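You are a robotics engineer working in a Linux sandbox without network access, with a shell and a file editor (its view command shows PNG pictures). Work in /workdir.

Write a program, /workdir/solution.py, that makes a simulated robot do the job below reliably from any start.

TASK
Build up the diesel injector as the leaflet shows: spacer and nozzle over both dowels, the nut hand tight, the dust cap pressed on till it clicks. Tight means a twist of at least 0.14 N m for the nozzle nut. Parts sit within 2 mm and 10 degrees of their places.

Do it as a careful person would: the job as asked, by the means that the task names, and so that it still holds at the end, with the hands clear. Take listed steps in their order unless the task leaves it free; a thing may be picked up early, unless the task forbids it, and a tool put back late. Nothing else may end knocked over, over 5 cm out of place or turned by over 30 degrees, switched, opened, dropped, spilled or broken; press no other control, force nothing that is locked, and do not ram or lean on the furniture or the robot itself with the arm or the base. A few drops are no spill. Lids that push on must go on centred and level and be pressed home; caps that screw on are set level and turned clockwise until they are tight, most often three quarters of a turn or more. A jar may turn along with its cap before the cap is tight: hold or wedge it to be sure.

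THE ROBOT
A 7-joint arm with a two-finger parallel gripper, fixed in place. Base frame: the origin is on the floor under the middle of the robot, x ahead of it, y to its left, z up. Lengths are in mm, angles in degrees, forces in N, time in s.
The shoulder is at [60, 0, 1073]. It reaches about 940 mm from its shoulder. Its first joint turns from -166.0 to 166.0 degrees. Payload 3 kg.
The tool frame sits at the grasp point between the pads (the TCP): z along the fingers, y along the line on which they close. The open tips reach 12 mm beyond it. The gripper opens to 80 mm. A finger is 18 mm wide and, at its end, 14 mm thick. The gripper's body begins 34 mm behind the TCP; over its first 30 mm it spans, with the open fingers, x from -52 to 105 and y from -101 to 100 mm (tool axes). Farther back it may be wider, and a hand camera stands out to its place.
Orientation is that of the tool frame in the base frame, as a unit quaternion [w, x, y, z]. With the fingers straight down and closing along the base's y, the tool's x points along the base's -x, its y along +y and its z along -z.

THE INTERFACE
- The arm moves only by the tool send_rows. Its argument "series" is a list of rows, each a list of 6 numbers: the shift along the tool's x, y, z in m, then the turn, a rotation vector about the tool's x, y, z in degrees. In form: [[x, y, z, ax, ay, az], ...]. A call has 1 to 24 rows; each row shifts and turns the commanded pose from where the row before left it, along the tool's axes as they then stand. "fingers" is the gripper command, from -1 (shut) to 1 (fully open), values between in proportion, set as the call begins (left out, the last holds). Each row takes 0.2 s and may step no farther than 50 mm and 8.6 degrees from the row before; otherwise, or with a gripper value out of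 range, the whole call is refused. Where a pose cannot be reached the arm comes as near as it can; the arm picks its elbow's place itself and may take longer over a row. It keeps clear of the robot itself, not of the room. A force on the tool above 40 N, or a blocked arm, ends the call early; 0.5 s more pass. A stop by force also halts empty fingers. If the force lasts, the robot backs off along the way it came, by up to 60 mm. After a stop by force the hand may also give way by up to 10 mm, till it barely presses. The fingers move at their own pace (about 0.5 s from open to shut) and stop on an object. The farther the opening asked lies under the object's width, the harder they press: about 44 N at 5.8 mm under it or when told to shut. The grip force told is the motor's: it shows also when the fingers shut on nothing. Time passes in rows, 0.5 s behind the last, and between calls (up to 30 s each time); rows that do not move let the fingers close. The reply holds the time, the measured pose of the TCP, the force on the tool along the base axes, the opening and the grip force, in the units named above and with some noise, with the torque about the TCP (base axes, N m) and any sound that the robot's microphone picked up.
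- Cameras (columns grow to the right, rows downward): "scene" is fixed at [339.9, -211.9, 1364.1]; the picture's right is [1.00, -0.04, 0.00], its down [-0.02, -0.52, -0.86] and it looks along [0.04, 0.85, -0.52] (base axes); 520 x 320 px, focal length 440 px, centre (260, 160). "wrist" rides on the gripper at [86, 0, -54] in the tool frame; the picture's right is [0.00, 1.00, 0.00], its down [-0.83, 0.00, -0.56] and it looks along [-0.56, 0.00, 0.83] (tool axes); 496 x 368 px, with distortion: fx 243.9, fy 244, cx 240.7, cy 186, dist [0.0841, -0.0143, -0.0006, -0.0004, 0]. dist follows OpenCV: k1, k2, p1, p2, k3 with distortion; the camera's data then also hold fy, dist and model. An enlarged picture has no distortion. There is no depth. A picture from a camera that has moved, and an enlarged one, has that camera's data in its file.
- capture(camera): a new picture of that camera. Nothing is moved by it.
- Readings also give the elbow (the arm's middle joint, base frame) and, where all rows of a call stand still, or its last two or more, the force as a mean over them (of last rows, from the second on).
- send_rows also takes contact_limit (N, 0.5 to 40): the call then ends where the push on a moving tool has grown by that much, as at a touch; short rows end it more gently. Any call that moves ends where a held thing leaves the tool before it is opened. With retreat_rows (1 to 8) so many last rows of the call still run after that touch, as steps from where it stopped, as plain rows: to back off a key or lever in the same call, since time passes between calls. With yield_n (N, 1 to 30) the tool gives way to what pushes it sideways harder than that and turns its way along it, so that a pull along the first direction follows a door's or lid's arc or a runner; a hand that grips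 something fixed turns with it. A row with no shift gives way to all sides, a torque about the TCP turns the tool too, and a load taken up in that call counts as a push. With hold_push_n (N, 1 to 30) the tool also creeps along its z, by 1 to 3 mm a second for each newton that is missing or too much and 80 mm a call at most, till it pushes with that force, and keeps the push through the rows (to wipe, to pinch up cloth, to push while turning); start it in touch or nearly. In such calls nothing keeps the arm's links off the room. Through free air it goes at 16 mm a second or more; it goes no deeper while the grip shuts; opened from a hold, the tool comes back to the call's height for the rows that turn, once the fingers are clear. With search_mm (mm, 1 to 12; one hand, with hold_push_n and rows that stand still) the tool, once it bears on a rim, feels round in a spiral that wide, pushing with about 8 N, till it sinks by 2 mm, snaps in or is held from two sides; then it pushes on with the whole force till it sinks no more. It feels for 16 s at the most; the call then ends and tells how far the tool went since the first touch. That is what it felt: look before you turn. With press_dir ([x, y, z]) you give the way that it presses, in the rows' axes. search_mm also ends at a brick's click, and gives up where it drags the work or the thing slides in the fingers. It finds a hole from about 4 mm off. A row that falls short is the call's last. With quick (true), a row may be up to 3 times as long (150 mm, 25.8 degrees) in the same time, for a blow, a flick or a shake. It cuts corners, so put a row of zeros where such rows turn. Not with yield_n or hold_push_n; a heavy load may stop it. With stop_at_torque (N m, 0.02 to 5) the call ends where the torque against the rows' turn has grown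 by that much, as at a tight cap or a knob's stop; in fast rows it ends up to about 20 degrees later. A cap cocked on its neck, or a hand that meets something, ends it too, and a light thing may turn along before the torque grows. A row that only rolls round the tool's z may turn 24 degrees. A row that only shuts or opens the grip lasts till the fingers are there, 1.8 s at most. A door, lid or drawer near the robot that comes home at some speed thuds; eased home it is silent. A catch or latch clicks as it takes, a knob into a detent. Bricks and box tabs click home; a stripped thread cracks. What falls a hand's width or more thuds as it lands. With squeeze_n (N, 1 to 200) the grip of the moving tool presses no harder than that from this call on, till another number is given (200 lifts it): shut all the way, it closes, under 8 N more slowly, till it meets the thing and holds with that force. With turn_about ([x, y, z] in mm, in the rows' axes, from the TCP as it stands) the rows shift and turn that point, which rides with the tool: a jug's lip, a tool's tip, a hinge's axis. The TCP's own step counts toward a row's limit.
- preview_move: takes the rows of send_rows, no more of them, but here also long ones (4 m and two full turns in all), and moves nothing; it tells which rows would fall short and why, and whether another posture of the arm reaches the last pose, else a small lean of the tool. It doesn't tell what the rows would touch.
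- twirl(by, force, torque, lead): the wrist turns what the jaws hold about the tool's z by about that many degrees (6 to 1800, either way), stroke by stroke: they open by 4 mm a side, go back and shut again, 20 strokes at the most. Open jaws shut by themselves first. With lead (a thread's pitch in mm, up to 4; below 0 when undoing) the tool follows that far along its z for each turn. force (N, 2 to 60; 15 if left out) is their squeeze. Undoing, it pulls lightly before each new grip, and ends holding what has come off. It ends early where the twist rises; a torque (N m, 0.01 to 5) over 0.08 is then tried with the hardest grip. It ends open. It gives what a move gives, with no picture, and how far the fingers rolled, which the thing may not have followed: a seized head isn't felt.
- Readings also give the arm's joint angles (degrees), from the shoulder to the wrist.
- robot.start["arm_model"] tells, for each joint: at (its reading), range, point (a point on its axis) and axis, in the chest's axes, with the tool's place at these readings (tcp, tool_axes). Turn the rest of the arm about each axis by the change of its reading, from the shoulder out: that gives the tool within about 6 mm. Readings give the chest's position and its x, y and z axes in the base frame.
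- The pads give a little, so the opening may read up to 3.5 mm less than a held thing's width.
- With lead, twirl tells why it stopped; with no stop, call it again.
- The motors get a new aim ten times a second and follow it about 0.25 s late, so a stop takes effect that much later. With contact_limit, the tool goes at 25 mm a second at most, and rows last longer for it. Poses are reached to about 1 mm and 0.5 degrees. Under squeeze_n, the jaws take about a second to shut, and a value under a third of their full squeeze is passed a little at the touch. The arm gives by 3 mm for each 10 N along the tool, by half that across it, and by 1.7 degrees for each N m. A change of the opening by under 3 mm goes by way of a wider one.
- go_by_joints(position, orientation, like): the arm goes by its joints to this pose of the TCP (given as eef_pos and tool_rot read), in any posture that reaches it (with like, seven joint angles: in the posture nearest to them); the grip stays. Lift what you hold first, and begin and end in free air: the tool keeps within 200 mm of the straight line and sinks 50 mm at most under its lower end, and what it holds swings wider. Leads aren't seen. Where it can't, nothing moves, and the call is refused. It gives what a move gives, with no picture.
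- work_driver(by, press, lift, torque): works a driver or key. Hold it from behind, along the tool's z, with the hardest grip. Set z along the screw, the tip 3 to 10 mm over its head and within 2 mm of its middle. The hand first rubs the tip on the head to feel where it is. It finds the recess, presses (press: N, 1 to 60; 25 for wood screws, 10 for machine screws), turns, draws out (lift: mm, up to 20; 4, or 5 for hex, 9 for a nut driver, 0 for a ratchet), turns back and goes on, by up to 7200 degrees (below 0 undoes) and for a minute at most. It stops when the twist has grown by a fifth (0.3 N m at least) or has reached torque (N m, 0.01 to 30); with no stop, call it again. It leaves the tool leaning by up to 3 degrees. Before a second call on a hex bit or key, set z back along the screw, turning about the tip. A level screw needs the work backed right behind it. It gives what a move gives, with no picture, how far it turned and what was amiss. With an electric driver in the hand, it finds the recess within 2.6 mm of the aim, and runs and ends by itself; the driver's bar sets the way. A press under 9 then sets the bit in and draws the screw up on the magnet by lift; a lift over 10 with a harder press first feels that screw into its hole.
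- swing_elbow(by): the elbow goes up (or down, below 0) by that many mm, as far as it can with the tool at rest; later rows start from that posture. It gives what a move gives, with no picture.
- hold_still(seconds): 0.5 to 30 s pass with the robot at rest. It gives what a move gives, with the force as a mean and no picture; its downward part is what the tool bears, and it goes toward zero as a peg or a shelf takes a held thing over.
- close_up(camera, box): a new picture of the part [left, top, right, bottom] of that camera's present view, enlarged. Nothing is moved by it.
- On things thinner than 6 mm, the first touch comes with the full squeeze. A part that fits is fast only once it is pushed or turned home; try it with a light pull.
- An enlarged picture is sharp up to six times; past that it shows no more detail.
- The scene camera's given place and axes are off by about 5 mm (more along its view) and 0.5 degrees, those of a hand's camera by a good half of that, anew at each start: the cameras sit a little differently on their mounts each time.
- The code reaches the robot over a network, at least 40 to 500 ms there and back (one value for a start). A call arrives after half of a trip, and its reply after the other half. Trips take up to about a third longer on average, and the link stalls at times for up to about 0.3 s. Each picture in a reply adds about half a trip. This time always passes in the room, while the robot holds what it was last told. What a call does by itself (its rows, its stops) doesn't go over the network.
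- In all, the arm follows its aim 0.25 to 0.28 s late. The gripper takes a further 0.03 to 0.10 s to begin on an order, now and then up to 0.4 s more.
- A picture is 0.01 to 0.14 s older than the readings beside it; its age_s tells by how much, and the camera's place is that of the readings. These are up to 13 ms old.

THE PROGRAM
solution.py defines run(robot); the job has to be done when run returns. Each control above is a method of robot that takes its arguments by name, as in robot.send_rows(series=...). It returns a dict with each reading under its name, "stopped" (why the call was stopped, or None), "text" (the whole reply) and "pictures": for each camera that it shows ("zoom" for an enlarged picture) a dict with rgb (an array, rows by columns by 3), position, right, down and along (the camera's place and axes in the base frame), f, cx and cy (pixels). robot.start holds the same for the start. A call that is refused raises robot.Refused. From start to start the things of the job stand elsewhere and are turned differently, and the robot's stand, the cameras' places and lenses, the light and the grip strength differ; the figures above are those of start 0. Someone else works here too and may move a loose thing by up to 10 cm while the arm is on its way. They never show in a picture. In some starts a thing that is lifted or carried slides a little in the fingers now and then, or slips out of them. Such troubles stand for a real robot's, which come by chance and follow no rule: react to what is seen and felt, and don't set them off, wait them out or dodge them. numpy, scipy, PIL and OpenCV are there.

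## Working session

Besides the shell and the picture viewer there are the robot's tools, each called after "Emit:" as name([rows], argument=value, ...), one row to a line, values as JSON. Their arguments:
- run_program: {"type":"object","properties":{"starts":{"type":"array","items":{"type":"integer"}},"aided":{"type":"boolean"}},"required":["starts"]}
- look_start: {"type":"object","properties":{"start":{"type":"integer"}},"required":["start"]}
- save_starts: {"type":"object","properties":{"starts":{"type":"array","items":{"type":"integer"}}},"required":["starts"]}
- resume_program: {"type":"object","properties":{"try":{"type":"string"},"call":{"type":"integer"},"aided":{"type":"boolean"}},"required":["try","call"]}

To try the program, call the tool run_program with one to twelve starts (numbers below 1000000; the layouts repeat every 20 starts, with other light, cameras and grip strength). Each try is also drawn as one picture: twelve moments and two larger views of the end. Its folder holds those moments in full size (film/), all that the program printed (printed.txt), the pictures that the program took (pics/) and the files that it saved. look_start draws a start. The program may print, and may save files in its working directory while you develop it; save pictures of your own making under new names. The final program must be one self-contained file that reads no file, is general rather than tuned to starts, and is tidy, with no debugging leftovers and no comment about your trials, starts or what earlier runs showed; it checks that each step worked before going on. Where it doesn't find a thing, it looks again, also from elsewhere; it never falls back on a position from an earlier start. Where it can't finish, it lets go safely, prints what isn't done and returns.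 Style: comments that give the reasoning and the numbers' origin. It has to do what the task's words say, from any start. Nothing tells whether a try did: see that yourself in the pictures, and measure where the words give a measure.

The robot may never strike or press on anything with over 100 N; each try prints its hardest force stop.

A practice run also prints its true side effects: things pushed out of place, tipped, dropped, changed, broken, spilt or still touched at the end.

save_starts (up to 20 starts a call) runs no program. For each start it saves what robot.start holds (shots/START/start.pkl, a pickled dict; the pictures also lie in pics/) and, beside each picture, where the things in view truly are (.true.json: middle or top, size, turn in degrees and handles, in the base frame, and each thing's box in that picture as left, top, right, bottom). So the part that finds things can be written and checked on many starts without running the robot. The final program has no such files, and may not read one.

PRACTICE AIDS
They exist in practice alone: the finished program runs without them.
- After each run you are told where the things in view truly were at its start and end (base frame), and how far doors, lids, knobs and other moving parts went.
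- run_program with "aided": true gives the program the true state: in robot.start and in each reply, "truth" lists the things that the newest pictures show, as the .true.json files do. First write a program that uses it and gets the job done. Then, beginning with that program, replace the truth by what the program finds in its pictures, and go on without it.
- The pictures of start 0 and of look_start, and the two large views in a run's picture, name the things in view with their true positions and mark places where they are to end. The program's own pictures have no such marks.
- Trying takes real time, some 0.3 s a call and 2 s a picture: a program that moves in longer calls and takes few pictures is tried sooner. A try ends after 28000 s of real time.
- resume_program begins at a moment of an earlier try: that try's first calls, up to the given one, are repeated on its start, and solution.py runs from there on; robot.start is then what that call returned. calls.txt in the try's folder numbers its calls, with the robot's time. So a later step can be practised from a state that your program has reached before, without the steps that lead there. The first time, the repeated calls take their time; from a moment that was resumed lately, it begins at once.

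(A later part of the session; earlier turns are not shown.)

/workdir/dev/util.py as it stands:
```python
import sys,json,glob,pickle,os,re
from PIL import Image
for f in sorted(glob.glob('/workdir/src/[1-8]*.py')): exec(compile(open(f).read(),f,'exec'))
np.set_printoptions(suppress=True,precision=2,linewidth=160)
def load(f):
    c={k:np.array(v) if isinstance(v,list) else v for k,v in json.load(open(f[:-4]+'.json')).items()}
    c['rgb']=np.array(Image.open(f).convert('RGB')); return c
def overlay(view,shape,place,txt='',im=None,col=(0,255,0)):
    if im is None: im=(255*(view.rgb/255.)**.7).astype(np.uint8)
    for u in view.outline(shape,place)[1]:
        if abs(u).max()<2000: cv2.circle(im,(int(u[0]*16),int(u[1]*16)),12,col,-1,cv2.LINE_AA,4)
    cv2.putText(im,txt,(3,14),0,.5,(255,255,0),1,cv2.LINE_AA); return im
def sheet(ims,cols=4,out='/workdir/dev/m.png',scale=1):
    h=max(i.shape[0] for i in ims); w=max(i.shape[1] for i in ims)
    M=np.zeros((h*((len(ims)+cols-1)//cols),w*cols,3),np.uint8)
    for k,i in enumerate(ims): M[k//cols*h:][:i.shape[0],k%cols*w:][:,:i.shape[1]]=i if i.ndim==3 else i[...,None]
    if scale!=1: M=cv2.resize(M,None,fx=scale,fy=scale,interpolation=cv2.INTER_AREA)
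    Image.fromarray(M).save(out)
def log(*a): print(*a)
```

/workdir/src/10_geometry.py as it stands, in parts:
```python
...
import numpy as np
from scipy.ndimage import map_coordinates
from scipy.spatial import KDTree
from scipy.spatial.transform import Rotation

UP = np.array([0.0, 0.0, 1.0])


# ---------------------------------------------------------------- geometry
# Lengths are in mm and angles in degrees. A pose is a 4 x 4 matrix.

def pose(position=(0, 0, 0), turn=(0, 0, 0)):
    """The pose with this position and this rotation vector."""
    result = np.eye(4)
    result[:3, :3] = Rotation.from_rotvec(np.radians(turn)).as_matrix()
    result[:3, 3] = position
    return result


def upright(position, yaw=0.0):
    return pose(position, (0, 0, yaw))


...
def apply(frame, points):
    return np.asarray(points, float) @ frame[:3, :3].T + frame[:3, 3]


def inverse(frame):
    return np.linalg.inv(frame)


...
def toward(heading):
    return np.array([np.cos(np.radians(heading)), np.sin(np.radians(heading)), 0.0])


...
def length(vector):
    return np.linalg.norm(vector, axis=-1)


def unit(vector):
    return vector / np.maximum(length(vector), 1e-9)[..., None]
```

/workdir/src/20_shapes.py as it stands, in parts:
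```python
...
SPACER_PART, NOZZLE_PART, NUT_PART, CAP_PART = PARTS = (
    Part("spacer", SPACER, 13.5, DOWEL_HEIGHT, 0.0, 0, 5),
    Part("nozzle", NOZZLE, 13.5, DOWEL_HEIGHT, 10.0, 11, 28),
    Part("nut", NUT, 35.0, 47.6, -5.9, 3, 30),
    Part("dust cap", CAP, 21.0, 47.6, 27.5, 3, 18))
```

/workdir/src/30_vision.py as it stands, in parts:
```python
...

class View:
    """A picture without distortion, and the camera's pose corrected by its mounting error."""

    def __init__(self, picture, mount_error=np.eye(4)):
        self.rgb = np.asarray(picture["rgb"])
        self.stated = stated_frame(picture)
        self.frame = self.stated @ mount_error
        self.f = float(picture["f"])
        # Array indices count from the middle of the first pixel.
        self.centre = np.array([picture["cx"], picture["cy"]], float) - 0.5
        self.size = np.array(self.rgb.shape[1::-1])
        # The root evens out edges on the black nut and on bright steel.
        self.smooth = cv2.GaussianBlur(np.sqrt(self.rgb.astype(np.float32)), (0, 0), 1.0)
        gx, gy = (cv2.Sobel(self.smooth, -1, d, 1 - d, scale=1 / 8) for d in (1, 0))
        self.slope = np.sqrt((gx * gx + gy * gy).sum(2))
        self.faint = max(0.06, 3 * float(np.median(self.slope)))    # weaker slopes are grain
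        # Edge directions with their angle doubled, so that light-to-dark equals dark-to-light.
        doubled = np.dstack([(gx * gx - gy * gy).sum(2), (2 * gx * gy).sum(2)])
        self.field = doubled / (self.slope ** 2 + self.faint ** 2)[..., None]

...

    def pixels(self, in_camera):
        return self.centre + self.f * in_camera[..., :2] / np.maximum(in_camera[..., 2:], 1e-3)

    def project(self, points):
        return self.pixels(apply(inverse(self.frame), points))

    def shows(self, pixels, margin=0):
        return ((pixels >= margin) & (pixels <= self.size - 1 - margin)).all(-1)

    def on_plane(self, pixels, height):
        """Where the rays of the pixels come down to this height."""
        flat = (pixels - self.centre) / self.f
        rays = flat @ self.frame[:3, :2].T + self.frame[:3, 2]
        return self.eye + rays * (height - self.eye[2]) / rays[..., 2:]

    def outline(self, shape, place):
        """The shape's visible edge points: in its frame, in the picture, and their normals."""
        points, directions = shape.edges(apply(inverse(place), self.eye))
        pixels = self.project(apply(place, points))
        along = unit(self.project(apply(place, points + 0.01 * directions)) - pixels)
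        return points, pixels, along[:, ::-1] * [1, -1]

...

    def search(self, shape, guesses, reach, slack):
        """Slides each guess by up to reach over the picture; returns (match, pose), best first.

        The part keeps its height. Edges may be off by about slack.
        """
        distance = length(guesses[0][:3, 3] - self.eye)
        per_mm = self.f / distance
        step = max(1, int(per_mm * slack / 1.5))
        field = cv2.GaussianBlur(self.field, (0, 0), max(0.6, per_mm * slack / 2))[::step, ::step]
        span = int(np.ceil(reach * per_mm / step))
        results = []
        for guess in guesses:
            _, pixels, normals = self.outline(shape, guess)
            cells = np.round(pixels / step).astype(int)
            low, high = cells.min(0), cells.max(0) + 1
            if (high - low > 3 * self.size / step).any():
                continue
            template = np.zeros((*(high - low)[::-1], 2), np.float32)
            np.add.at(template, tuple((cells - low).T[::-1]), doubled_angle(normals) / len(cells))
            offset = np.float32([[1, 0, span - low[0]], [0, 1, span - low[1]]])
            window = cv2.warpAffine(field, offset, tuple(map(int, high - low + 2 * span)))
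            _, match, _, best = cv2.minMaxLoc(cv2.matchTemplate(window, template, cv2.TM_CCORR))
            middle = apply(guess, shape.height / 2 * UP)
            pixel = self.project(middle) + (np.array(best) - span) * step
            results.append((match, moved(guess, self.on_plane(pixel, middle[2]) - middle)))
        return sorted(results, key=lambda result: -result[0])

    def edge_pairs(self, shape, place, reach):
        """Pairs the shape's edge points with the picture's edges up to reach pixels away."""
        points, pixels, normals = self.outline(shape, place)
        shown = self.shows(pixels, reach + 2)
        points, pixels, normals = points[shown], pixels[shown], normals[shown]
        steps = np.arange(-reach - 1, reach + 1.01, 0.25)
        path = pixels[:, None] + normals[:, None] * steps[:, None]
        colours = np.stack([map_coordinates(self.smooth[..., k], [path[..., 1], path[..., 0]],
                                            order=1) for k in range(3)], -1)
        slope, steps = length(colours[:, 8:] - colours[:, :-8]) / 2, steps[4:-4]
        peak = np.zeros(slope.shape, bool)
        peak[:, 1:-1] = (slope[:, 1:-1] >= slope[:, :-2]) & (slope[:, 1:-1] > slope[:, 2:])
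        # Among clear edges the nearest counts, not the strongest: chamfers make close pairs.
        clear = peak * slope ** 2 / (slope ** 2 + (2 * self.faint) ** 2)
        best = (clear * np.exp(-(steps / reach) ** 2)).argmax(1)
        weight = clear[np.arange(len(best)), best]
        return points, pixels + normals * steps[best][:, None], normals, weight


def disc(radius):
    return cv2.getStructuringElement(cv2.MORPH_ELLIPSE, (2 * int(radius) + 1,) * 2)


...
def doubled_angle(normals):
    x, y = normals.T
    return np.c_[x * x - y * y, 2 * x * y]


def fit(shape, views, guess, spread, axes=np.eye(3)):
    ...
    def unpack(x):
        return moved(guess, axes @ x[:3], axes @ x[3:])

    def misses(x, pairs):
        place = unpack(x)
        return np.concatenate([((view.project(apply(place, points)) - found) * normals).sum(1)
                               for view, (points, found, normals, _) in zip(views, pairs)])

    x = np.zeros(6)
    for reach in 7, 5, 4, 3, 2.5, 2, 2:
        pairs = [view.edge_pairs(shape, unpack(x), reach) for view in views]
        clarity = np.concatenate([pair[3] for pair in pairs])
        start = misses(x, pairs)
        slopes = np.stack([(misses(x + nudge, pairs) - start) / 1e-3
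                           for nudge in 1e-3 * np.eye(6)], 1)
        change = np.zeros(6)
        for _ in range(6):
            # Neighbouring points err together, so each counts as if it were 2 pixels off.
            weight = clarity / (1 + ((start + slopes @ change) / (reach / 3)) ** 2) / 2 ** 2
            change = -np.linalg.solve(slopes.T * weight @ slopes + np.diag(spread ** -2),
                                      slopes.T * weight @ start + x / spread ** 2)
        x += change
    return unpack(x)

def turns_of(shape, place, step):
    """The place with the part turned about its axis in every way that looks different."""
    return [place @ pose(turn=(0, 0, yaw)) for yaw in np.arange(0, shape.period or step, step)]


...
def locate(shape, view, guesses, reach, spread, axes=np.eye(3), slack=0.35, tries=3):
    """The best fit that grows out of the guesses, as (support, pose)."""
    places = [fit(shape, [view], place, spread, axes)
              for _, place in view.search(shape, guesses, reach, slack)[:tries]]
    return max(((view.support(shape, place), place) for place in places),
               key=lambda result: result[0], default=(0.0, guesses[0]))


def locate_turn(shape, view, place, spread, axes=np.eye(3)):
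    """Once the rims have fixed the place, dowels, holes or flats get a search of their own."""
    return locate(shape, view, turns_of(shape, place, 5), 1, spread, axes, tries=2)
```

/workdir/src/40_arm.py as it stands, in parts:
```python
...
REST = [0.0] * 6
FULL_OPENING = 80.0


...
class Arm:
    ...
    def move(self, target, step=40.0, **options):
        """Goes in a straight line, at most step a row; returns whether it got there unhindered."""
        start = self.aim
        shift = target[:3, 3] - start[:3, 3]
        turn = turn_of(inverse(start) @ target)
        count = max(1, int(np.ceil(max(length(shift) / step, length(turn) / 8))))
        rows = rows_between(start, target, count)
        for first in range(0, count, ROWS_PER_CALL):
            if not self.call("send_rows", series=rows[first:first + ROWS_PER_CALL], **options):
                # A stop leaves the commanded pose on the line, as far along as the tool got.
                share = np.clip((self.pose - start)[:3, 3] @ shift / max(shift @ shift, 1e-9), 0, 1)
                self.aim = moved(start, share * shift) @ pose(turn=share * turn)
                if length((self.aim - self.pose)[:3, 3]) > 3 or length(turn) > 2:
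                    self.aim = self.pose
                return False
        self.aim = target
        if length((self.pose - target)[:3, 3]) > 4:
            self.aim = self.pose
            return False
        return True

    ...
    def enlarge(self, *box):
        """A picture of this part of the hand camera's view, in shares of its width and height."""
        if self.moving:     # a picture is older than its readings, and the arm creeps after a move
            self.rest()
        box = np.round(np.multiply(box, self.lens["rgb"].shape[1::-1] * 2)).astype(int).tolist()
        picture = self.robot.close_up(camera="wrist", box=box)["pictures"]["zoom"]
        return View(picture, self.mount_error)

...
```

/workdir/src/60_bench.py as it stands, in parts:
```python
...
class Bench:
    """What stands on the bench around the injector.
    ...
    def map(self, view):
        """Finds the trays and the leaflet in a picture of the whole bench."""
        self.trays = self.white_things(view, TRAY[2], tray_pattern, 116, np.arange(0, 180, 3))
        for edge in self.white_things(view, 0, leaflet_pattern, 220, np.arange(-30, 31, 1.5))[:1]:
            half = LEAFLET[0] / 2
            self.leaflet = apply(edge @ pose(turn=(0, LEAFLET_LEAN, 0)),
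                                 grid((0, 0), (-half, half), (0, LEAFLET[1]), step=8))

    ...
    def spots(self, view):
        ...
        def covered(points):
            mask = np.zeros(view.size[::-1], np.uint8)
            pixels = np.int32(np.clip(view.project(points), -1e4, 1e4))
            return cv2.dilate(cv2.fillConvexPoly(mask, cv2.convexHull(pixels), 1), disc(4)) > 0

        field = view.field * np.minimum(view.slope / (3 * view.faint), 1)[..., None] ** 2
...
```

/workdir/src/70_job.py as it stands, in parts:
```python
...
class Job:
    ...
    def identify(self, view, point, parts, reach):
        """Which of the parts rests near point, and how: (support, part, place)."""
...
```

```bash
cd /workdir && grep '^  id' runs/017_start0/log.txt | head -30 | cut -c1-200; ls runs/017_start0/pics/*.png | sed -n 1,140p | xargs -n1 basename | tr '\n' ' '; cat runs/017_start0/pics/031_zoom.json; python3 - <<'E'
import json
print(json.load(open('/workdir/shots/0/pics/000_scene.true.json')))
E
```

```text
  id [384. 490. 752.] [(0.72, 'nut', 0), (0.55, 'spacer', 0), (0.61, 'spacer', 90)]
  id [444. 411. 752.] [(0.93, 'spacer', 0), (0.66, 'dust cap', 180), (0.61, 'spacer', 101)]
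  id [505. 619. 752.] [(0.88, 'nozzle', 0), (0.61, 'nozzle', 96), (0.35, 'dust cap', 0)]
  id [626. 479. 752.] [(0.92, 'dust cap', 0), (0.73, 'dust cap', 100), (0.61, 'dust cap', 180)]
  id [446. 406. 744.] [(0.96, 'spacer', 0), (0.6, 'spacer', 104)]
  id [384. 490. 752.] [(0.73, 'nut', 0), (0.51, 'nut', 180), (0.47, 'dust cap', 180)]
  id [506. 621. 752.] [(0.88, 'nozzle', 0), (0.6, 'nozzle', 96), (0.35, 'dust cap', 0)]
  id [625. 479. 752.] [(0.92, 'dust cap', 0), (0.74, 'dust cap', 100), (0.6, 'dust cap', 180)]
  id [506. 625. 758.] [(0.94, 'nozzle', 0), (0.46, 'nozzle', 93)]
  id [384. 491. 752.] [(0.72, 'nut', 0), (0.45, 'nut', 180), (0.46, 'dust cap', 93)]
  id [626. 480. 752.] [(0.92, 'dust cap', 0), (0.73, 'dust cap', 100), (0.59, 'dust cap', 180)]
  id [387. 478. 762.] [(0.75, 'nut', 0), (0.44, 'nut', 180), (0.25, 'nut', 94)]
  id [348. 419. 752.] [(0.69, 'nut', 94), (0.46, 'dust cap', 85), (0.45, 'dust cap', 180)]
  id [626. 479. 752.] [(0.92, 'dust cap', 0), (0.74, 'dust cap', 100), (0.6, 'dust cap', 180)]
  id [302. 360. 752.] [(0.56, 'nut', 180), (0.32, 'nut', 92), (0.21, 'nut', 0)]
  id [386. 413. 752.] [(0.68, 'nut', 94), (0.37, 'nut', 180), (0.28, 'nut', 0)]
  id [463. 199. 752.] [(0.49, 'nut', 180), (0.37, 'nut', 90), (0.22, 'nut', 0)]
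  id [142. 516. 752.] [(0.46, 'nut', 180), (0.38, 'nut', 91), (0.27, 'nut', 0)]
  id [561. 525. 752.] [(0.49, 'nut', 180), (0.33, 'nut', 0), (0.34, 'nut', 94)]
  id [449. 495. 752.] [(0.38, 'nut', 100), (0.3, 'nut', 0), (0.3, 'nut', 180)]
  id [583. 535. 752.] [(0.48, 'nut', 180), (0.33, 'nut', 0), (0.32, 'nut', 99)]
  id [522. 472. 752.] [(0.48, 'nut', 180), (0.43, 'nut', 92), (0.26, 'nut', 0)]
  id [635. 231. 752.] [(0.4, 'nut', 99), (0.21, 'nut', 180), (0.18, 'nut', 0)]
  id [502. 543. 752.] [(0.43, 'nut', 93), (0.36, 'nut', 180), (0.33, 'nut', 0)]
  id [535. 406. 752.] [(0.37, 'nut', 100), (0.27, 'nut', 0), (0.25, 'nut', 180)]
  id [578. 469. 752.] [(0.47, 'nut', 102), (0.36, 'nut', 180), (0.32, 'nut', 0)]
  id [397. 273. 752.] [(0.53, 'nut', 180), (0.25, 'nut', 91), (0.17, 'nut', 0)]
  id [272. 600. 752.] [(0.36, 'nut', 98), (0.22, 'nut', 180), (0.19, 'nut', 0)]
  id [449. 635. 752.] [(0.43, 'nut', 107), (0.19, 'nut', 180), (0.14, 'nut', 0)]
  id [535. 544. 752.] [(0.4, 'nut', 94), (0.25, 'nut', 180), (0.19, 'nut', 0)]
000_scene.png 000_wrist.png 005_zoom.png 008_zoom.png 012_zoom.png 015_zoom.png 019_zoom.png 022_zoom.png 027_zoom.png 031_zoom.png 038_zoom.png 039_zoom.png 041_zoom.png 042_zoom.png 043_zoom.png 044_zoom.png 045_zoom.png 047_zoom.png 048_zoom.png 056_zoom.png 060_zoom.png 068_zoom.png 087_zoom.png 091_zoom.png 097_zoom.png 098_zoom.png 100_zoom.png 101_zoom.png 102_zoom.png 103_zoom.png 104_zoom.png 105_zoom.png 113_zoom.png 116_zoom.png 124_zoom.png 128_zoom.png 133_zoom.png 138_zoom.png 144_zoom.png 145_zoom.png 146_zoom.png 147_zoom.png 148_zoom.png 149_zoom.png 150_zoom.png 157_zoom.png 161_zoom.png 170_zoom.png 171_zoom.png 172_zoom.png 173_zoom.png 174_zoom.png 175_zoom.png 176_zoom.png 178_zoom.png 179_zoom.png 180_zoom.png 181_zoom.png 183_zoom.png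 184_zoom.png 185_zoom.png 186_zoom.png 188_zoom.png 189_zoom.png 190_zoom.png 191_zoom.png 193_zoom.png 194_zoom.png 195_zoom.png 196_zoom.png 197_zoom.png 199_zoom.png 200_zoom.png 201_zoom.png 202_zoom.png 210_zoom.png 213_zoom.png 224_zoom.png 225_zoom.png 226_zoom.png 227_zoom.png 228_zoom.png 229_zoom.png 230_zoom.png 232_zoom.png 233_zoom.png 234_zoom.png 235_zoom.png 236_zoom.png 237_zoom.png 238_zoom.png 240_zoom.png 241_zoom.png 242_zoom.png 243_zoom.png 244_zoom.png 245_zoom.png 246_zoom.png 248_zoom.png 249_zoom.png 250_zoom.png 251_zoom.png 252_zoom.png 253_zoom.png 254_zoom.png 262_zoom.png 265_zoom.png 277_zoom.png 278_zoom.png 279_zoom.png 280_zoom.png 281_zoom.png 282_zoom.png 283_zoom.png 284_zoom.png 285_zoom.png 286_zoom.png 288_zoom.png 289_zoom.png 290_zoom.png 291_zoom.png 292_zoom.png 293_zoom.png 294_zoom.png 295_zoom.png 296_zoom.png 297_zoom.png 299_zoom.png 300_zoom.png 301_zoom.png 302_zoom.png 303_zoom.png 304_zoom.png 305_zoom.png 306_zoom.png 307_zoom.png 314_zoom.png 322_zoom.png 323_zoom.png 325_zoom.png {"position": [607.9, 482.2, 922.3], "right": [0.0365, -0.9993, -0.0019], "down": [-0.8287, -0.0314, 0.5588], "along": [-0.5586, -0.0188, -0.8293], "f": 997.1, "cx": 246.6, "cy": -61.8, "age_s": 0.082}{'time_s': 0.0, 'things': [{'name': 'spacer disc', 'centre': [447.0, 406.0, 745.0], 'size': [18.0, 18.0, 10.0], 'yaw': 110.0, 'tilt': 0, 'foot_top_z': [740.0, 750.0], 'box': [301, 259, 310, 269]}, {'name': 'injector nozzle', 'centre': [506.0, 624.0, 759.0], 'size': [18.0, 18.0, 37.0], 'yaw': -77.0, 'tilt': 0, 'foot_top_z': [740.0, 777.0], 'box': [315, 184, 323, 200]}, {'name': 'nozzle nut', 'centre': [387.0, 477.0, 762.0], 'size': [27.0, 28.0, 45.0], 'yaw': -130.0, 'tilt': 0, 'foot_top_z': [740.0, 785.0], 'box': [265, 222, 279, 246]}, {'name':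 'red dust cap', 'centre': [637.0, 489.0, 753.0], 'size': [22.0, 21.0, 26.0], 'yaw': 179.0, 'tilt': 0, 'foot_top_z': [740.0, 766.0], 'box': [385, 222, 397, 238]}]}
```

```bash
cd /workdir && P=runs/017_start0/pics; cat > dev/g.py <<'E'
import sys,numpy as np,cv2
from PIL import Image
out,cols,*fs=sys.argv[1:]; cols=int(cols)
ims=[]
for f in fs:
    im=(255*(np.array(Image.open(f).convert('RGB'))/255.)**.6).astype(np.uint8)
    cv2.putText(im,'/'.join(f.split('/')[-3::2])[:-9],(3,14),0,.5,(255,255,0),1,cv2.LINE_AA); ims.append(im)
h=max(i.shape[0] for i in ims); w=max(i.shape[1] for i in ims)
M=np.zeros((h*((len(ims)+cols-1)//cols),w*cols,3),np.uint8)
for k,i in enumerate(ims): M[k//cols*h:][:i.shape[0],k%cols*w:][:,:i.shape[1]]=i
Image.fromarray(M).save(out)
E
python3 dev/g.py dev/m.png 3 $P/157_zoom.png $P/161_zoom.png $P/175_zoom.png $P/210_zoom.png $P/213_zoom.png $P/262_zoom.png $P/265_zoom.png $P/314_zoom.png $P/124_zoom.png
```

```text
(no output)
```

View /workdir/dev/m.png

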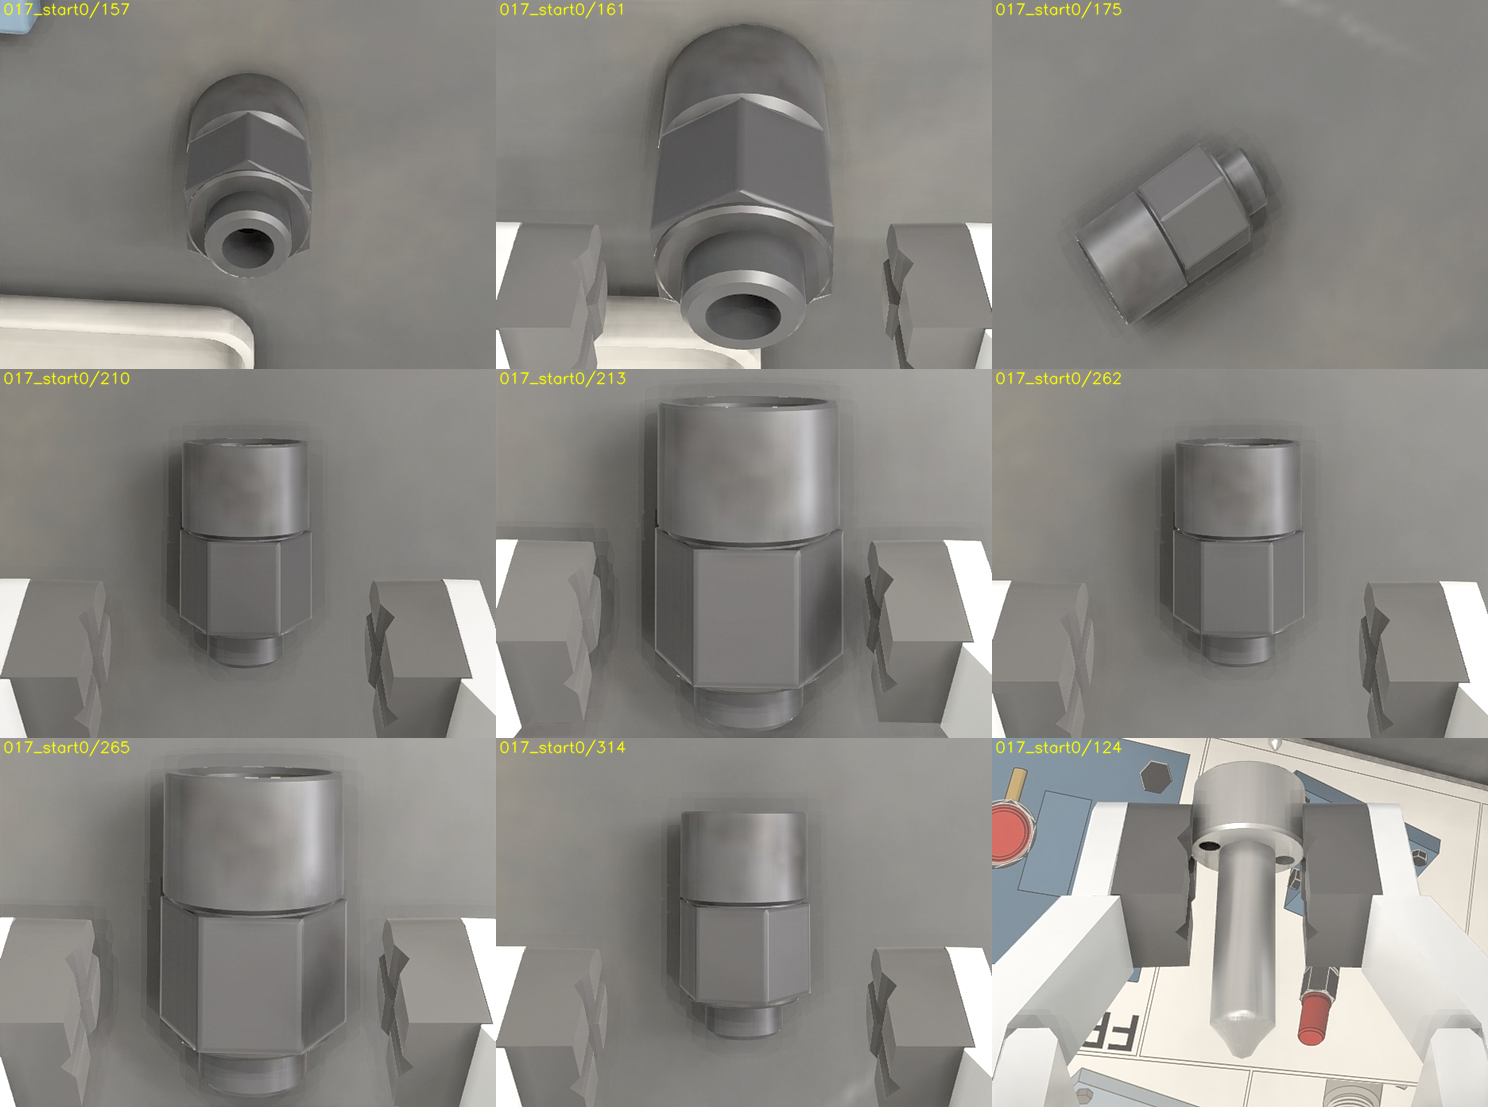

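```bash
cd /workdir && cat > dev/t8.py <<'E'
exec(open('/workdir/dev/util.py').read())
import cProfile,pstats,time
class A: pass
job=Job(A(),upright([519.33,477.44,845.69],-45.4))
E=pose([1.44,0.26,-6.38])
v=View(load('runs/017_start0/pics/314_zoom.png'),E)
pr=cProfile.Profile(); pr.enable(); t=time.process_time()
s,p,q=job.identify(v,np.array([357,413,753.]),PARTS,22)
pr.disable(); print(time.process_time()-t)
pstats.Stats(pr).sort_stats('cumtime').print_stats(22)
ims=[overlay(v,p.shape,q,'%.2f'%s)]
for n,pt in (('210',[366,416,755.]),('262',[366,413,754.]),('314',[357,413,753.])):
    v=View(load('runs/017_start0/pics/%s_zoom.png'%n),E)
    s,p,q=job.identify(v,np.array(pt),[NUT_PART],12)
    ims.append(overlay(v,p.shape,q,'%.2f'%s))
sheet(ims,2)
E
python3 dev/t8.py 2>&1 | cut -c1-150 | grep -v '^$'
```

```text
  id [357. 413. 753.] [(0.71, 'spacer', 86), (0.47, 'dust cap', 97), (0.5, 'nut', 88)]
4.604869383
         320328 function calls (320186 primitive calls) in 4.716 seconds
   Ordered by: cumulative time
   List reduced from 204 to 22 due to restriction <22>
   ncalls  tottime  percall  cumtime  percall filename:lineno(function)
        1    0.002    0.002    4.716    4.716 /workdir/src/70_job.py:110(identify)
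       13    0.001    0.000    4.651    0.358 /workdir/src/30_vision.py:174(locate)
       13    0.066    0.005    2.700    0.208 /workdir/src/30_vision.py:68(search)
       23    0.108    0.005    1.841    0.080 /workdir/src/30_vision.py:130(fit)
      439    0.023    0.000    1.802    0.004 /workdir/src/30_vision.py:51(outline)
      439    0.042    0.000    1.557    0.004 /workdir/src/20_shapes.py:72(edges)
      161    0.120    0.001    1.350    0.008 /workdir/src/30_vision.py:95(edge_pairs)
      255    1.073    0.004    1.073    0.004 {matchTemplate}
      439    0.590    0.001    1.065    0.002 /workdir/src/20_shapes.py:58(hides)
        3    0.000    0.000    0.832    0.277 /workdir/src/30_vision.py:182(locate_turn)
      529    0.454    0.001    0.454    0.001 {built-in method scipy.ndimage._nd_image.geometric_transform}
     2243    0.090    0.000    0.399    0.000 /workdir/src/20_shapes.py:44(_outlines)
     8903    0.333    0.000    0.333    0.000 {method 'reduce' of 'numpy.ufunc' objects}
     2469    0.010    0.000    0.317    0.000 /workdir/src/30_vision.py:39(project)
     1127    0.023    0.000    0.295    0.000 /workdir/src/30_vision.py:140(misses)
     1804    0.067    0.000    0.249    0.000 /workdir/src/20_shapes.py:38(_line)
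      255    0.247    0.001    0.247    0.001 {warpAffine}
     2912    0.013    0.000    0.204    0.000 /workdir/src/10_geometry.py:46(inverse)
      386    0.002    0.000    0.204    0.001 {method 'max' of 'numpy.ndarray' objects}
     5099    0.018    0.000    0.197    0.000 /workdir/src/10_geometry.py:78(length)
  id [366. 416. 755.] [(0.66, 'nut', 95), (0.36, 'nut', 180), (0.23, 'nut', 0)]
  id [366. 413. 754.] [(0.67, 'nut', 95), (0.47, 'nut', 180), (0.24, 'nut', 0)]
  id [357. 413. 753.] [(0.5, 'nut', 88), (0.49, 'nut', 180), (0.16, 'nut', 0)]
```

View /workdir/dev/m.png

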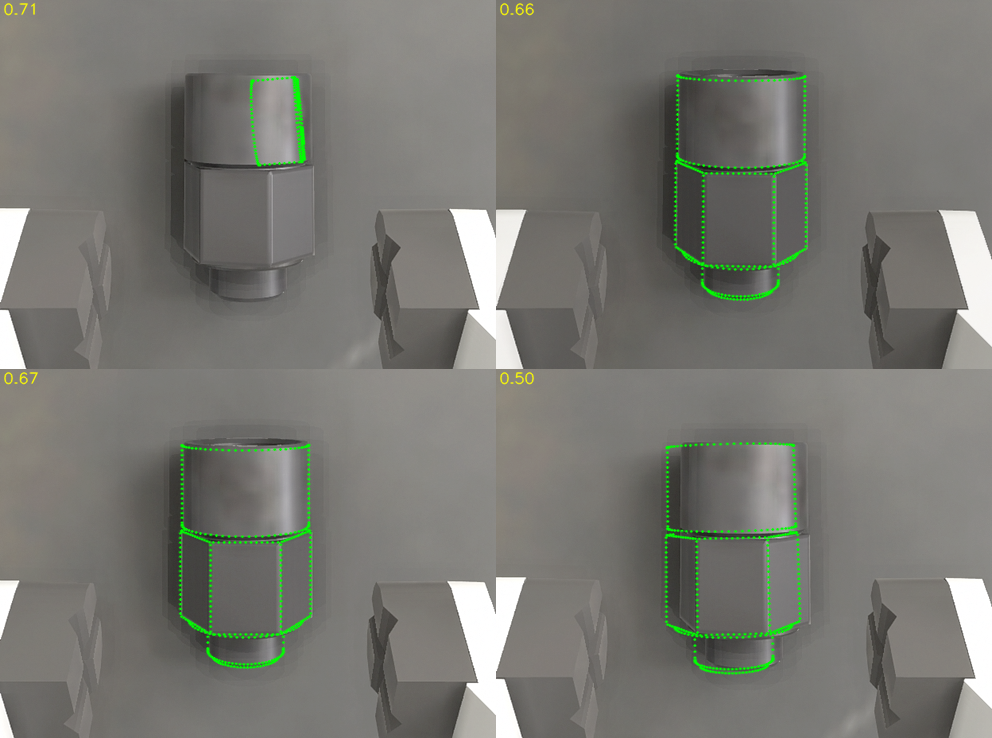

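```bash
cd /workdir && cp -r src dev/src_v1 && python3 - <<'E'
import re
p='src/30_vision.py'; s=open(p).read()
s=s.replace('''class View:
    """A picture without distortion, and the camera's pose corrected by its mounting error."""

    def __init__(self, picture, mount_error=np.eye(4)):
        self.rgb = np.asarray(picture["rgb"])
''','''class View:
    """A picture without distortion, and the camera's pose corrected by its mounting error.

    hand: the tool's pose and the fingers' opening, if the picture is the hand camera's
    """

    def __init__(self, picture, mount_error=np.eye(4), hand=None):
        self.rgb = np.asarray(picture["rgb"])
        self.hand = hand
''')
a=s.index('    def outline(self'); b=s.index('    def search(self')
s=s[:a]+'''    def behind_fingers(self, points):
        """Which points are hidden by the fingers' sides that face the hand camera."""
        if self.hand is None:
            return np.zeros(len(points), bool)
        tool, opening = self.hand
        points, eye = apply(inverse(tool), points), apply(inverse(tool), self.eye)
        share = (FINGER_HALF - points[:, :1]) / (eye[0] - points[:, :1])
        _, y, z = (points + share * (eye - points)).T
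        return (share[:, 0] > 0) & (z < FINGERTIP) & (np.abs(np.abs(y) - opening / 2 - 10) < 10)

    def edges(self, shape, place):
        """The shape's edge points that can be seen, and their directions, in its own frame."""
        points, directions = shape.edges(apply(inverse(place), self.eye))
        seen = ~self.behind_fingers(apply(place, points))
        return points[seen], directions[seen]

    def outline(self, edges, place):
        """Edge points in the picture, their normals, and how far each edge is seen side-on."""
        points, ahead = apply(place, edges[0]), apply(place, edges[0] + 0.01 * edges[1])
        pixels = self.project(points)
        normals = unit(self.project(ahead) - pixels)[:, ::-1] * [1, -1]
        return pixels, normals, length(np.cross(unit(ahead - points), unit(points - self.eye)))

    def match(self, shape, place):
        """How well the picture bears out the shape at this place, as (support, evidence).

        Support runs from 0 to 1. It is that of the edges in the worst direction, so a straight
        edge such as the bench's gives none. Evidence grows with the amount of edge explained:
        by it a whole nozzle wins over a spacer that fits its flange just as well.
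        """
        pixels, normals, weight = self.outline(self.edges(shape, place), place)
        if self.shows(pixels).sum() < 20:
            return 0.0, 0.0
        found = (sample(self.field, pixels) * doubled_angle(normals)).sum(1)
        ways = np.array([toward(angle)[:2] for angle in range(0, 180, 15)])
        shares = weight * (ways @ normals.T) ** 2
        return (shares @ found / shares.sum(1)).min(), weight @ (found - 0.4)

    def support(self, shape, place):
        return self.match(shape, place)[0]

    def covered(self, points):
        """A mask of the patch of picture that the points span."""
        corners = cv2.convexHull(np.int32(np.clip(self.project(points), -1e4, 1e4)))
        return cv2.fillConvexPoly(np.zeros(self.size[::-1], np.uint8), corners, 1)

'''+s[b:]
s=s.replace('''            _, pixels, normals = self.outline(shape, guess)
            cells = np.round(pixels / step).astype(int)
            low, high = cells.min(0), cells.max(0) + 1
            if (high - low > 3 * self.size / step).any():
                continue
            template = np.zeros((*(high - low)[::-1], 2), np.float32)
            np.add.at(template, tuple((cells - low).T[::-1]), doubled_angle(normals) / len(cells))
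''','''            pixels, normals, weight = self.outline(self.edges(shape, guess), guess)
            if len(pixels) < 20 or (np.ptp(pixels, axis=0) > 3 * self.size).any():
                continue
            cells = np.round(pixels / step).astype(int)
            low, high = cells.min(0), cells.max(0) + 1
            template = np.zeros((*(high - low)[::-1], 2), np.float32)
            np.add.at(template, tuple((cells - low).T[::-1]),
                      doubled_angle(normals) * weight[:, None] / weight.sum())
''')
a=s.index('    def edge_pairs(self'); b=s.index('        slope, steps = ')
s=s[:a]+'''    def edge_pairs(self, edges, place, reach):
        """Pairs edge points with the picture's edges up to reach pixels away."""
        pixels, normals, _ = self.outline(edges, place)
        steps = np.arange(-reach - 1, reach + 1.01, 0.25)
        colours = sample(self.smooth, pixels[:, None] + normals[:, None] * steps[:, None])
'''+s[b:]
s=s.replace('''        weight = clear[np.arange(len(best)), best]
        return points, pixels + normals * steps[best][:, None], normals, weight
''','''        weight = clear[np.arange(len(best)), best] * self.shows(pixels, reach + 2)
        return pixels + normals * steps[best][:, None], normals, weight


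def sample(image, pixels):
    """The image's values at these pixels, which need not be whole; 0 outside it."""
    places = np.float32(pixels).reshape(len(pixels), -1, 2)
    return cv2.remap(image, places, None, cv2.INTER_LINEAR).reshape(*pixels.shape[:-1], -1)
''')
a=s.index('    def misses(x, pairs)'); b=s.index('        change = np.zeros(6)')
s=s[:a]+'''    def misses(x, pairs):
        place = unpack(x)
        return np.concatenate([((view.project(apply(place, points)) - found) * normals).sum(1)
                               for view, (points, _), (found, normals, _) in zip(views, edges, pairs)])

    x = np.zeros(6)
    for k, reach in enumerate((7, 5, 4, 3, 2.5, 2, 2)):
        if k % 3 == 0:      # what is hidden changes slowly, and takes long to work out
            edges = [view.edges(shape, unpack(x)) for view in views]
        if min(len(points) for points, _ in edges) < 20:
            break
        pairs = [view.edge_pairs(seen, unpack(x), reach) for view, seen in zip(views, edges)]
        clarity = np.concatenate([pair[2] for pair in pairs])
        start = misses(x, pairs)
        slopes = np.stack([(misses(x + nudge, pairs) - start) / 1e-3
                           for nudge in 1e-3 * np.eye(6)], 1)
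'''+s[b:]
s=s.replace('''def locate_turn(shape, view, place, spread, axes=np.eye(3)):
    """Once the rims have fixed the place, dowels, holes or flats get a search of their own."""
    return locate(shape, view, turns_of(shape, place, 5), 1, spread, axes, tries=2)''','''def locate_turn(shape, view, place, spread, axes=np.eye(3), reach=1.0):
    """Once the rims have fixed the place, dowels, holes or flats get a search of their own."""
    return locate(shape, view, turns_of(shape, place, 5), reach, spread, axes, tries=2)''')
s=s.replace('''        self.frame = self.stated @ mount_error
''','''        self.frame = self.stated @ mount_error
        self.into_camera = inverse(self.frame)
''')
s=s.replace('''    def pixels(self, in_camera):
        return self.centre + self.f * in_camera[..., :2] / np.maximum(in_camera[..., 2:], 1e-3)

    def project(self, points):
        return self.pixels(apply(inverse(self.frame), points))
''','''    def project(self, points):
        points = apply(self.into_camera, points)
        return self.centre + self.f * points[..., :2] / np.maximum(points[..., 2:], 1e-3)
''')
open(p,'w').write(s)
p='src/10_geometry.py'; s=open(p).read()
s=s.replace("from scipy.ndimage import map_coordinates\n","")
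s=s.replace('''UP = np.array([0.0, 0.0, 1.0])
''','''UP = np.array([0.0, 0.0, 1.0])
FULL_OPENING = 80.0
FINGERTIP = 12.0        # how far the fingers reach beyond the TCP
FINGER_HALF = 9.0       # half a finger's width
''')
open(p,'w').write(s)
p='src/40_arm.py'; s=open(p).read()
s=s.replace("FULL_OPENING = 80.0\n","")
s=s.replace("return View(picture, self.mount_error)","return View(picture, self.mount_error, (self.pose, self.opening))")
s=s.replace('''        if length((self.pose - target)[:3, 3]) > 4:
''','''        if length((self.pose - target)[:3, 3]) > 4:
            log("  short", (self.pose - target)[:3, 3], self.state["text"].replace("\\n", " | ")[:700])
''')
open(p,'w').write(s)
p='src/60_bench.py'; s=open(p).read()
s=s.replace('''            mask = np.zeros(view.size[::-1], np.uint8)
            pixels = np.int32(np.clip(view.project(points), -1e4, 1e4))
            return cv2.dilate(cv2.fillConvexPoly(mask, cv2.convexHull(pixels), 1), disc(4)) > 0
''','''            return cv2.dilate(view.covered(points), disc(4)) > 0
''')
open(p,'w').write(s)
p='dev/util.py'; s=open(p).read()
s=s.replace("view.outline(shape,place)[1]","view.outline(view.edges(shape,place),place)[0]")
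open(p,'w').write(s)
E
cat > dev/mkset.py <<'E'
exec(open('/workdir/dev/util.py').read())
items=[]
for k in range(4):
    d=f'runs/017_start{k}'
    l=open(d+'/log.txt').readline()
    m=re.match(r'LS \[(.*?)\] (\S+) \[(.*?)\]',l)
    body=upright(np.array(m[1].split(),float),float(m[2])); E=pose(np.array(m[3].split(),float))
    truth={t['name']:t['centre'] for f in glob.glob(f'shots/{k}/pics/*.true.json') for t in json.load(open(f))['things']}
    seen=set(); bench=None
    for f in sorted(glob.glob(d+'/pics/*zoom.png'),key=lambda f:int(f.split('/')[-1].split('_')[0])):
        c=json.load(open(f[:-4]+'.json'))
        if c['position'][2]<1050: continue
        if c['f']<300 and bench is None:
            bench=Bench(body); bench.map(View(load(f),E))
        if c['f']<900: continue
        v=View(load(f),E); pt=v.on_plane(v.size/2,752)
        key=tuple(np.round(np.r_[np.array(c['position'])/30,pt/12]).astype(int))
        if key in seen: continue
        seen.add(key)
        near=min(truth,key=lambda n:length(np.array(truth[n][:2])-pt[:2]))
        lab=near if length(np.array(truth[near][:2])-pt[:2])<25 else '-'
        items.append((f,E,bench,pt,lab))
    print(k,len(seen))
pickle.dump([(f,E,(b.body,b.trays,b.leaflet),pt,lab) for f,E,b,pt,lab in items],open('dev/set1.pkl','wb'))
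import collections; print(collections.Counter(i[4] for i in items))
E
python3 dev/mkset.py
```

```text
0 138
1 38
2 30
3 273
Counter({'-': 420, 'nozzle nut': 20, 'red dust cap': 18, 'spacer disc': 12, 'injector nozzle': 9})
```

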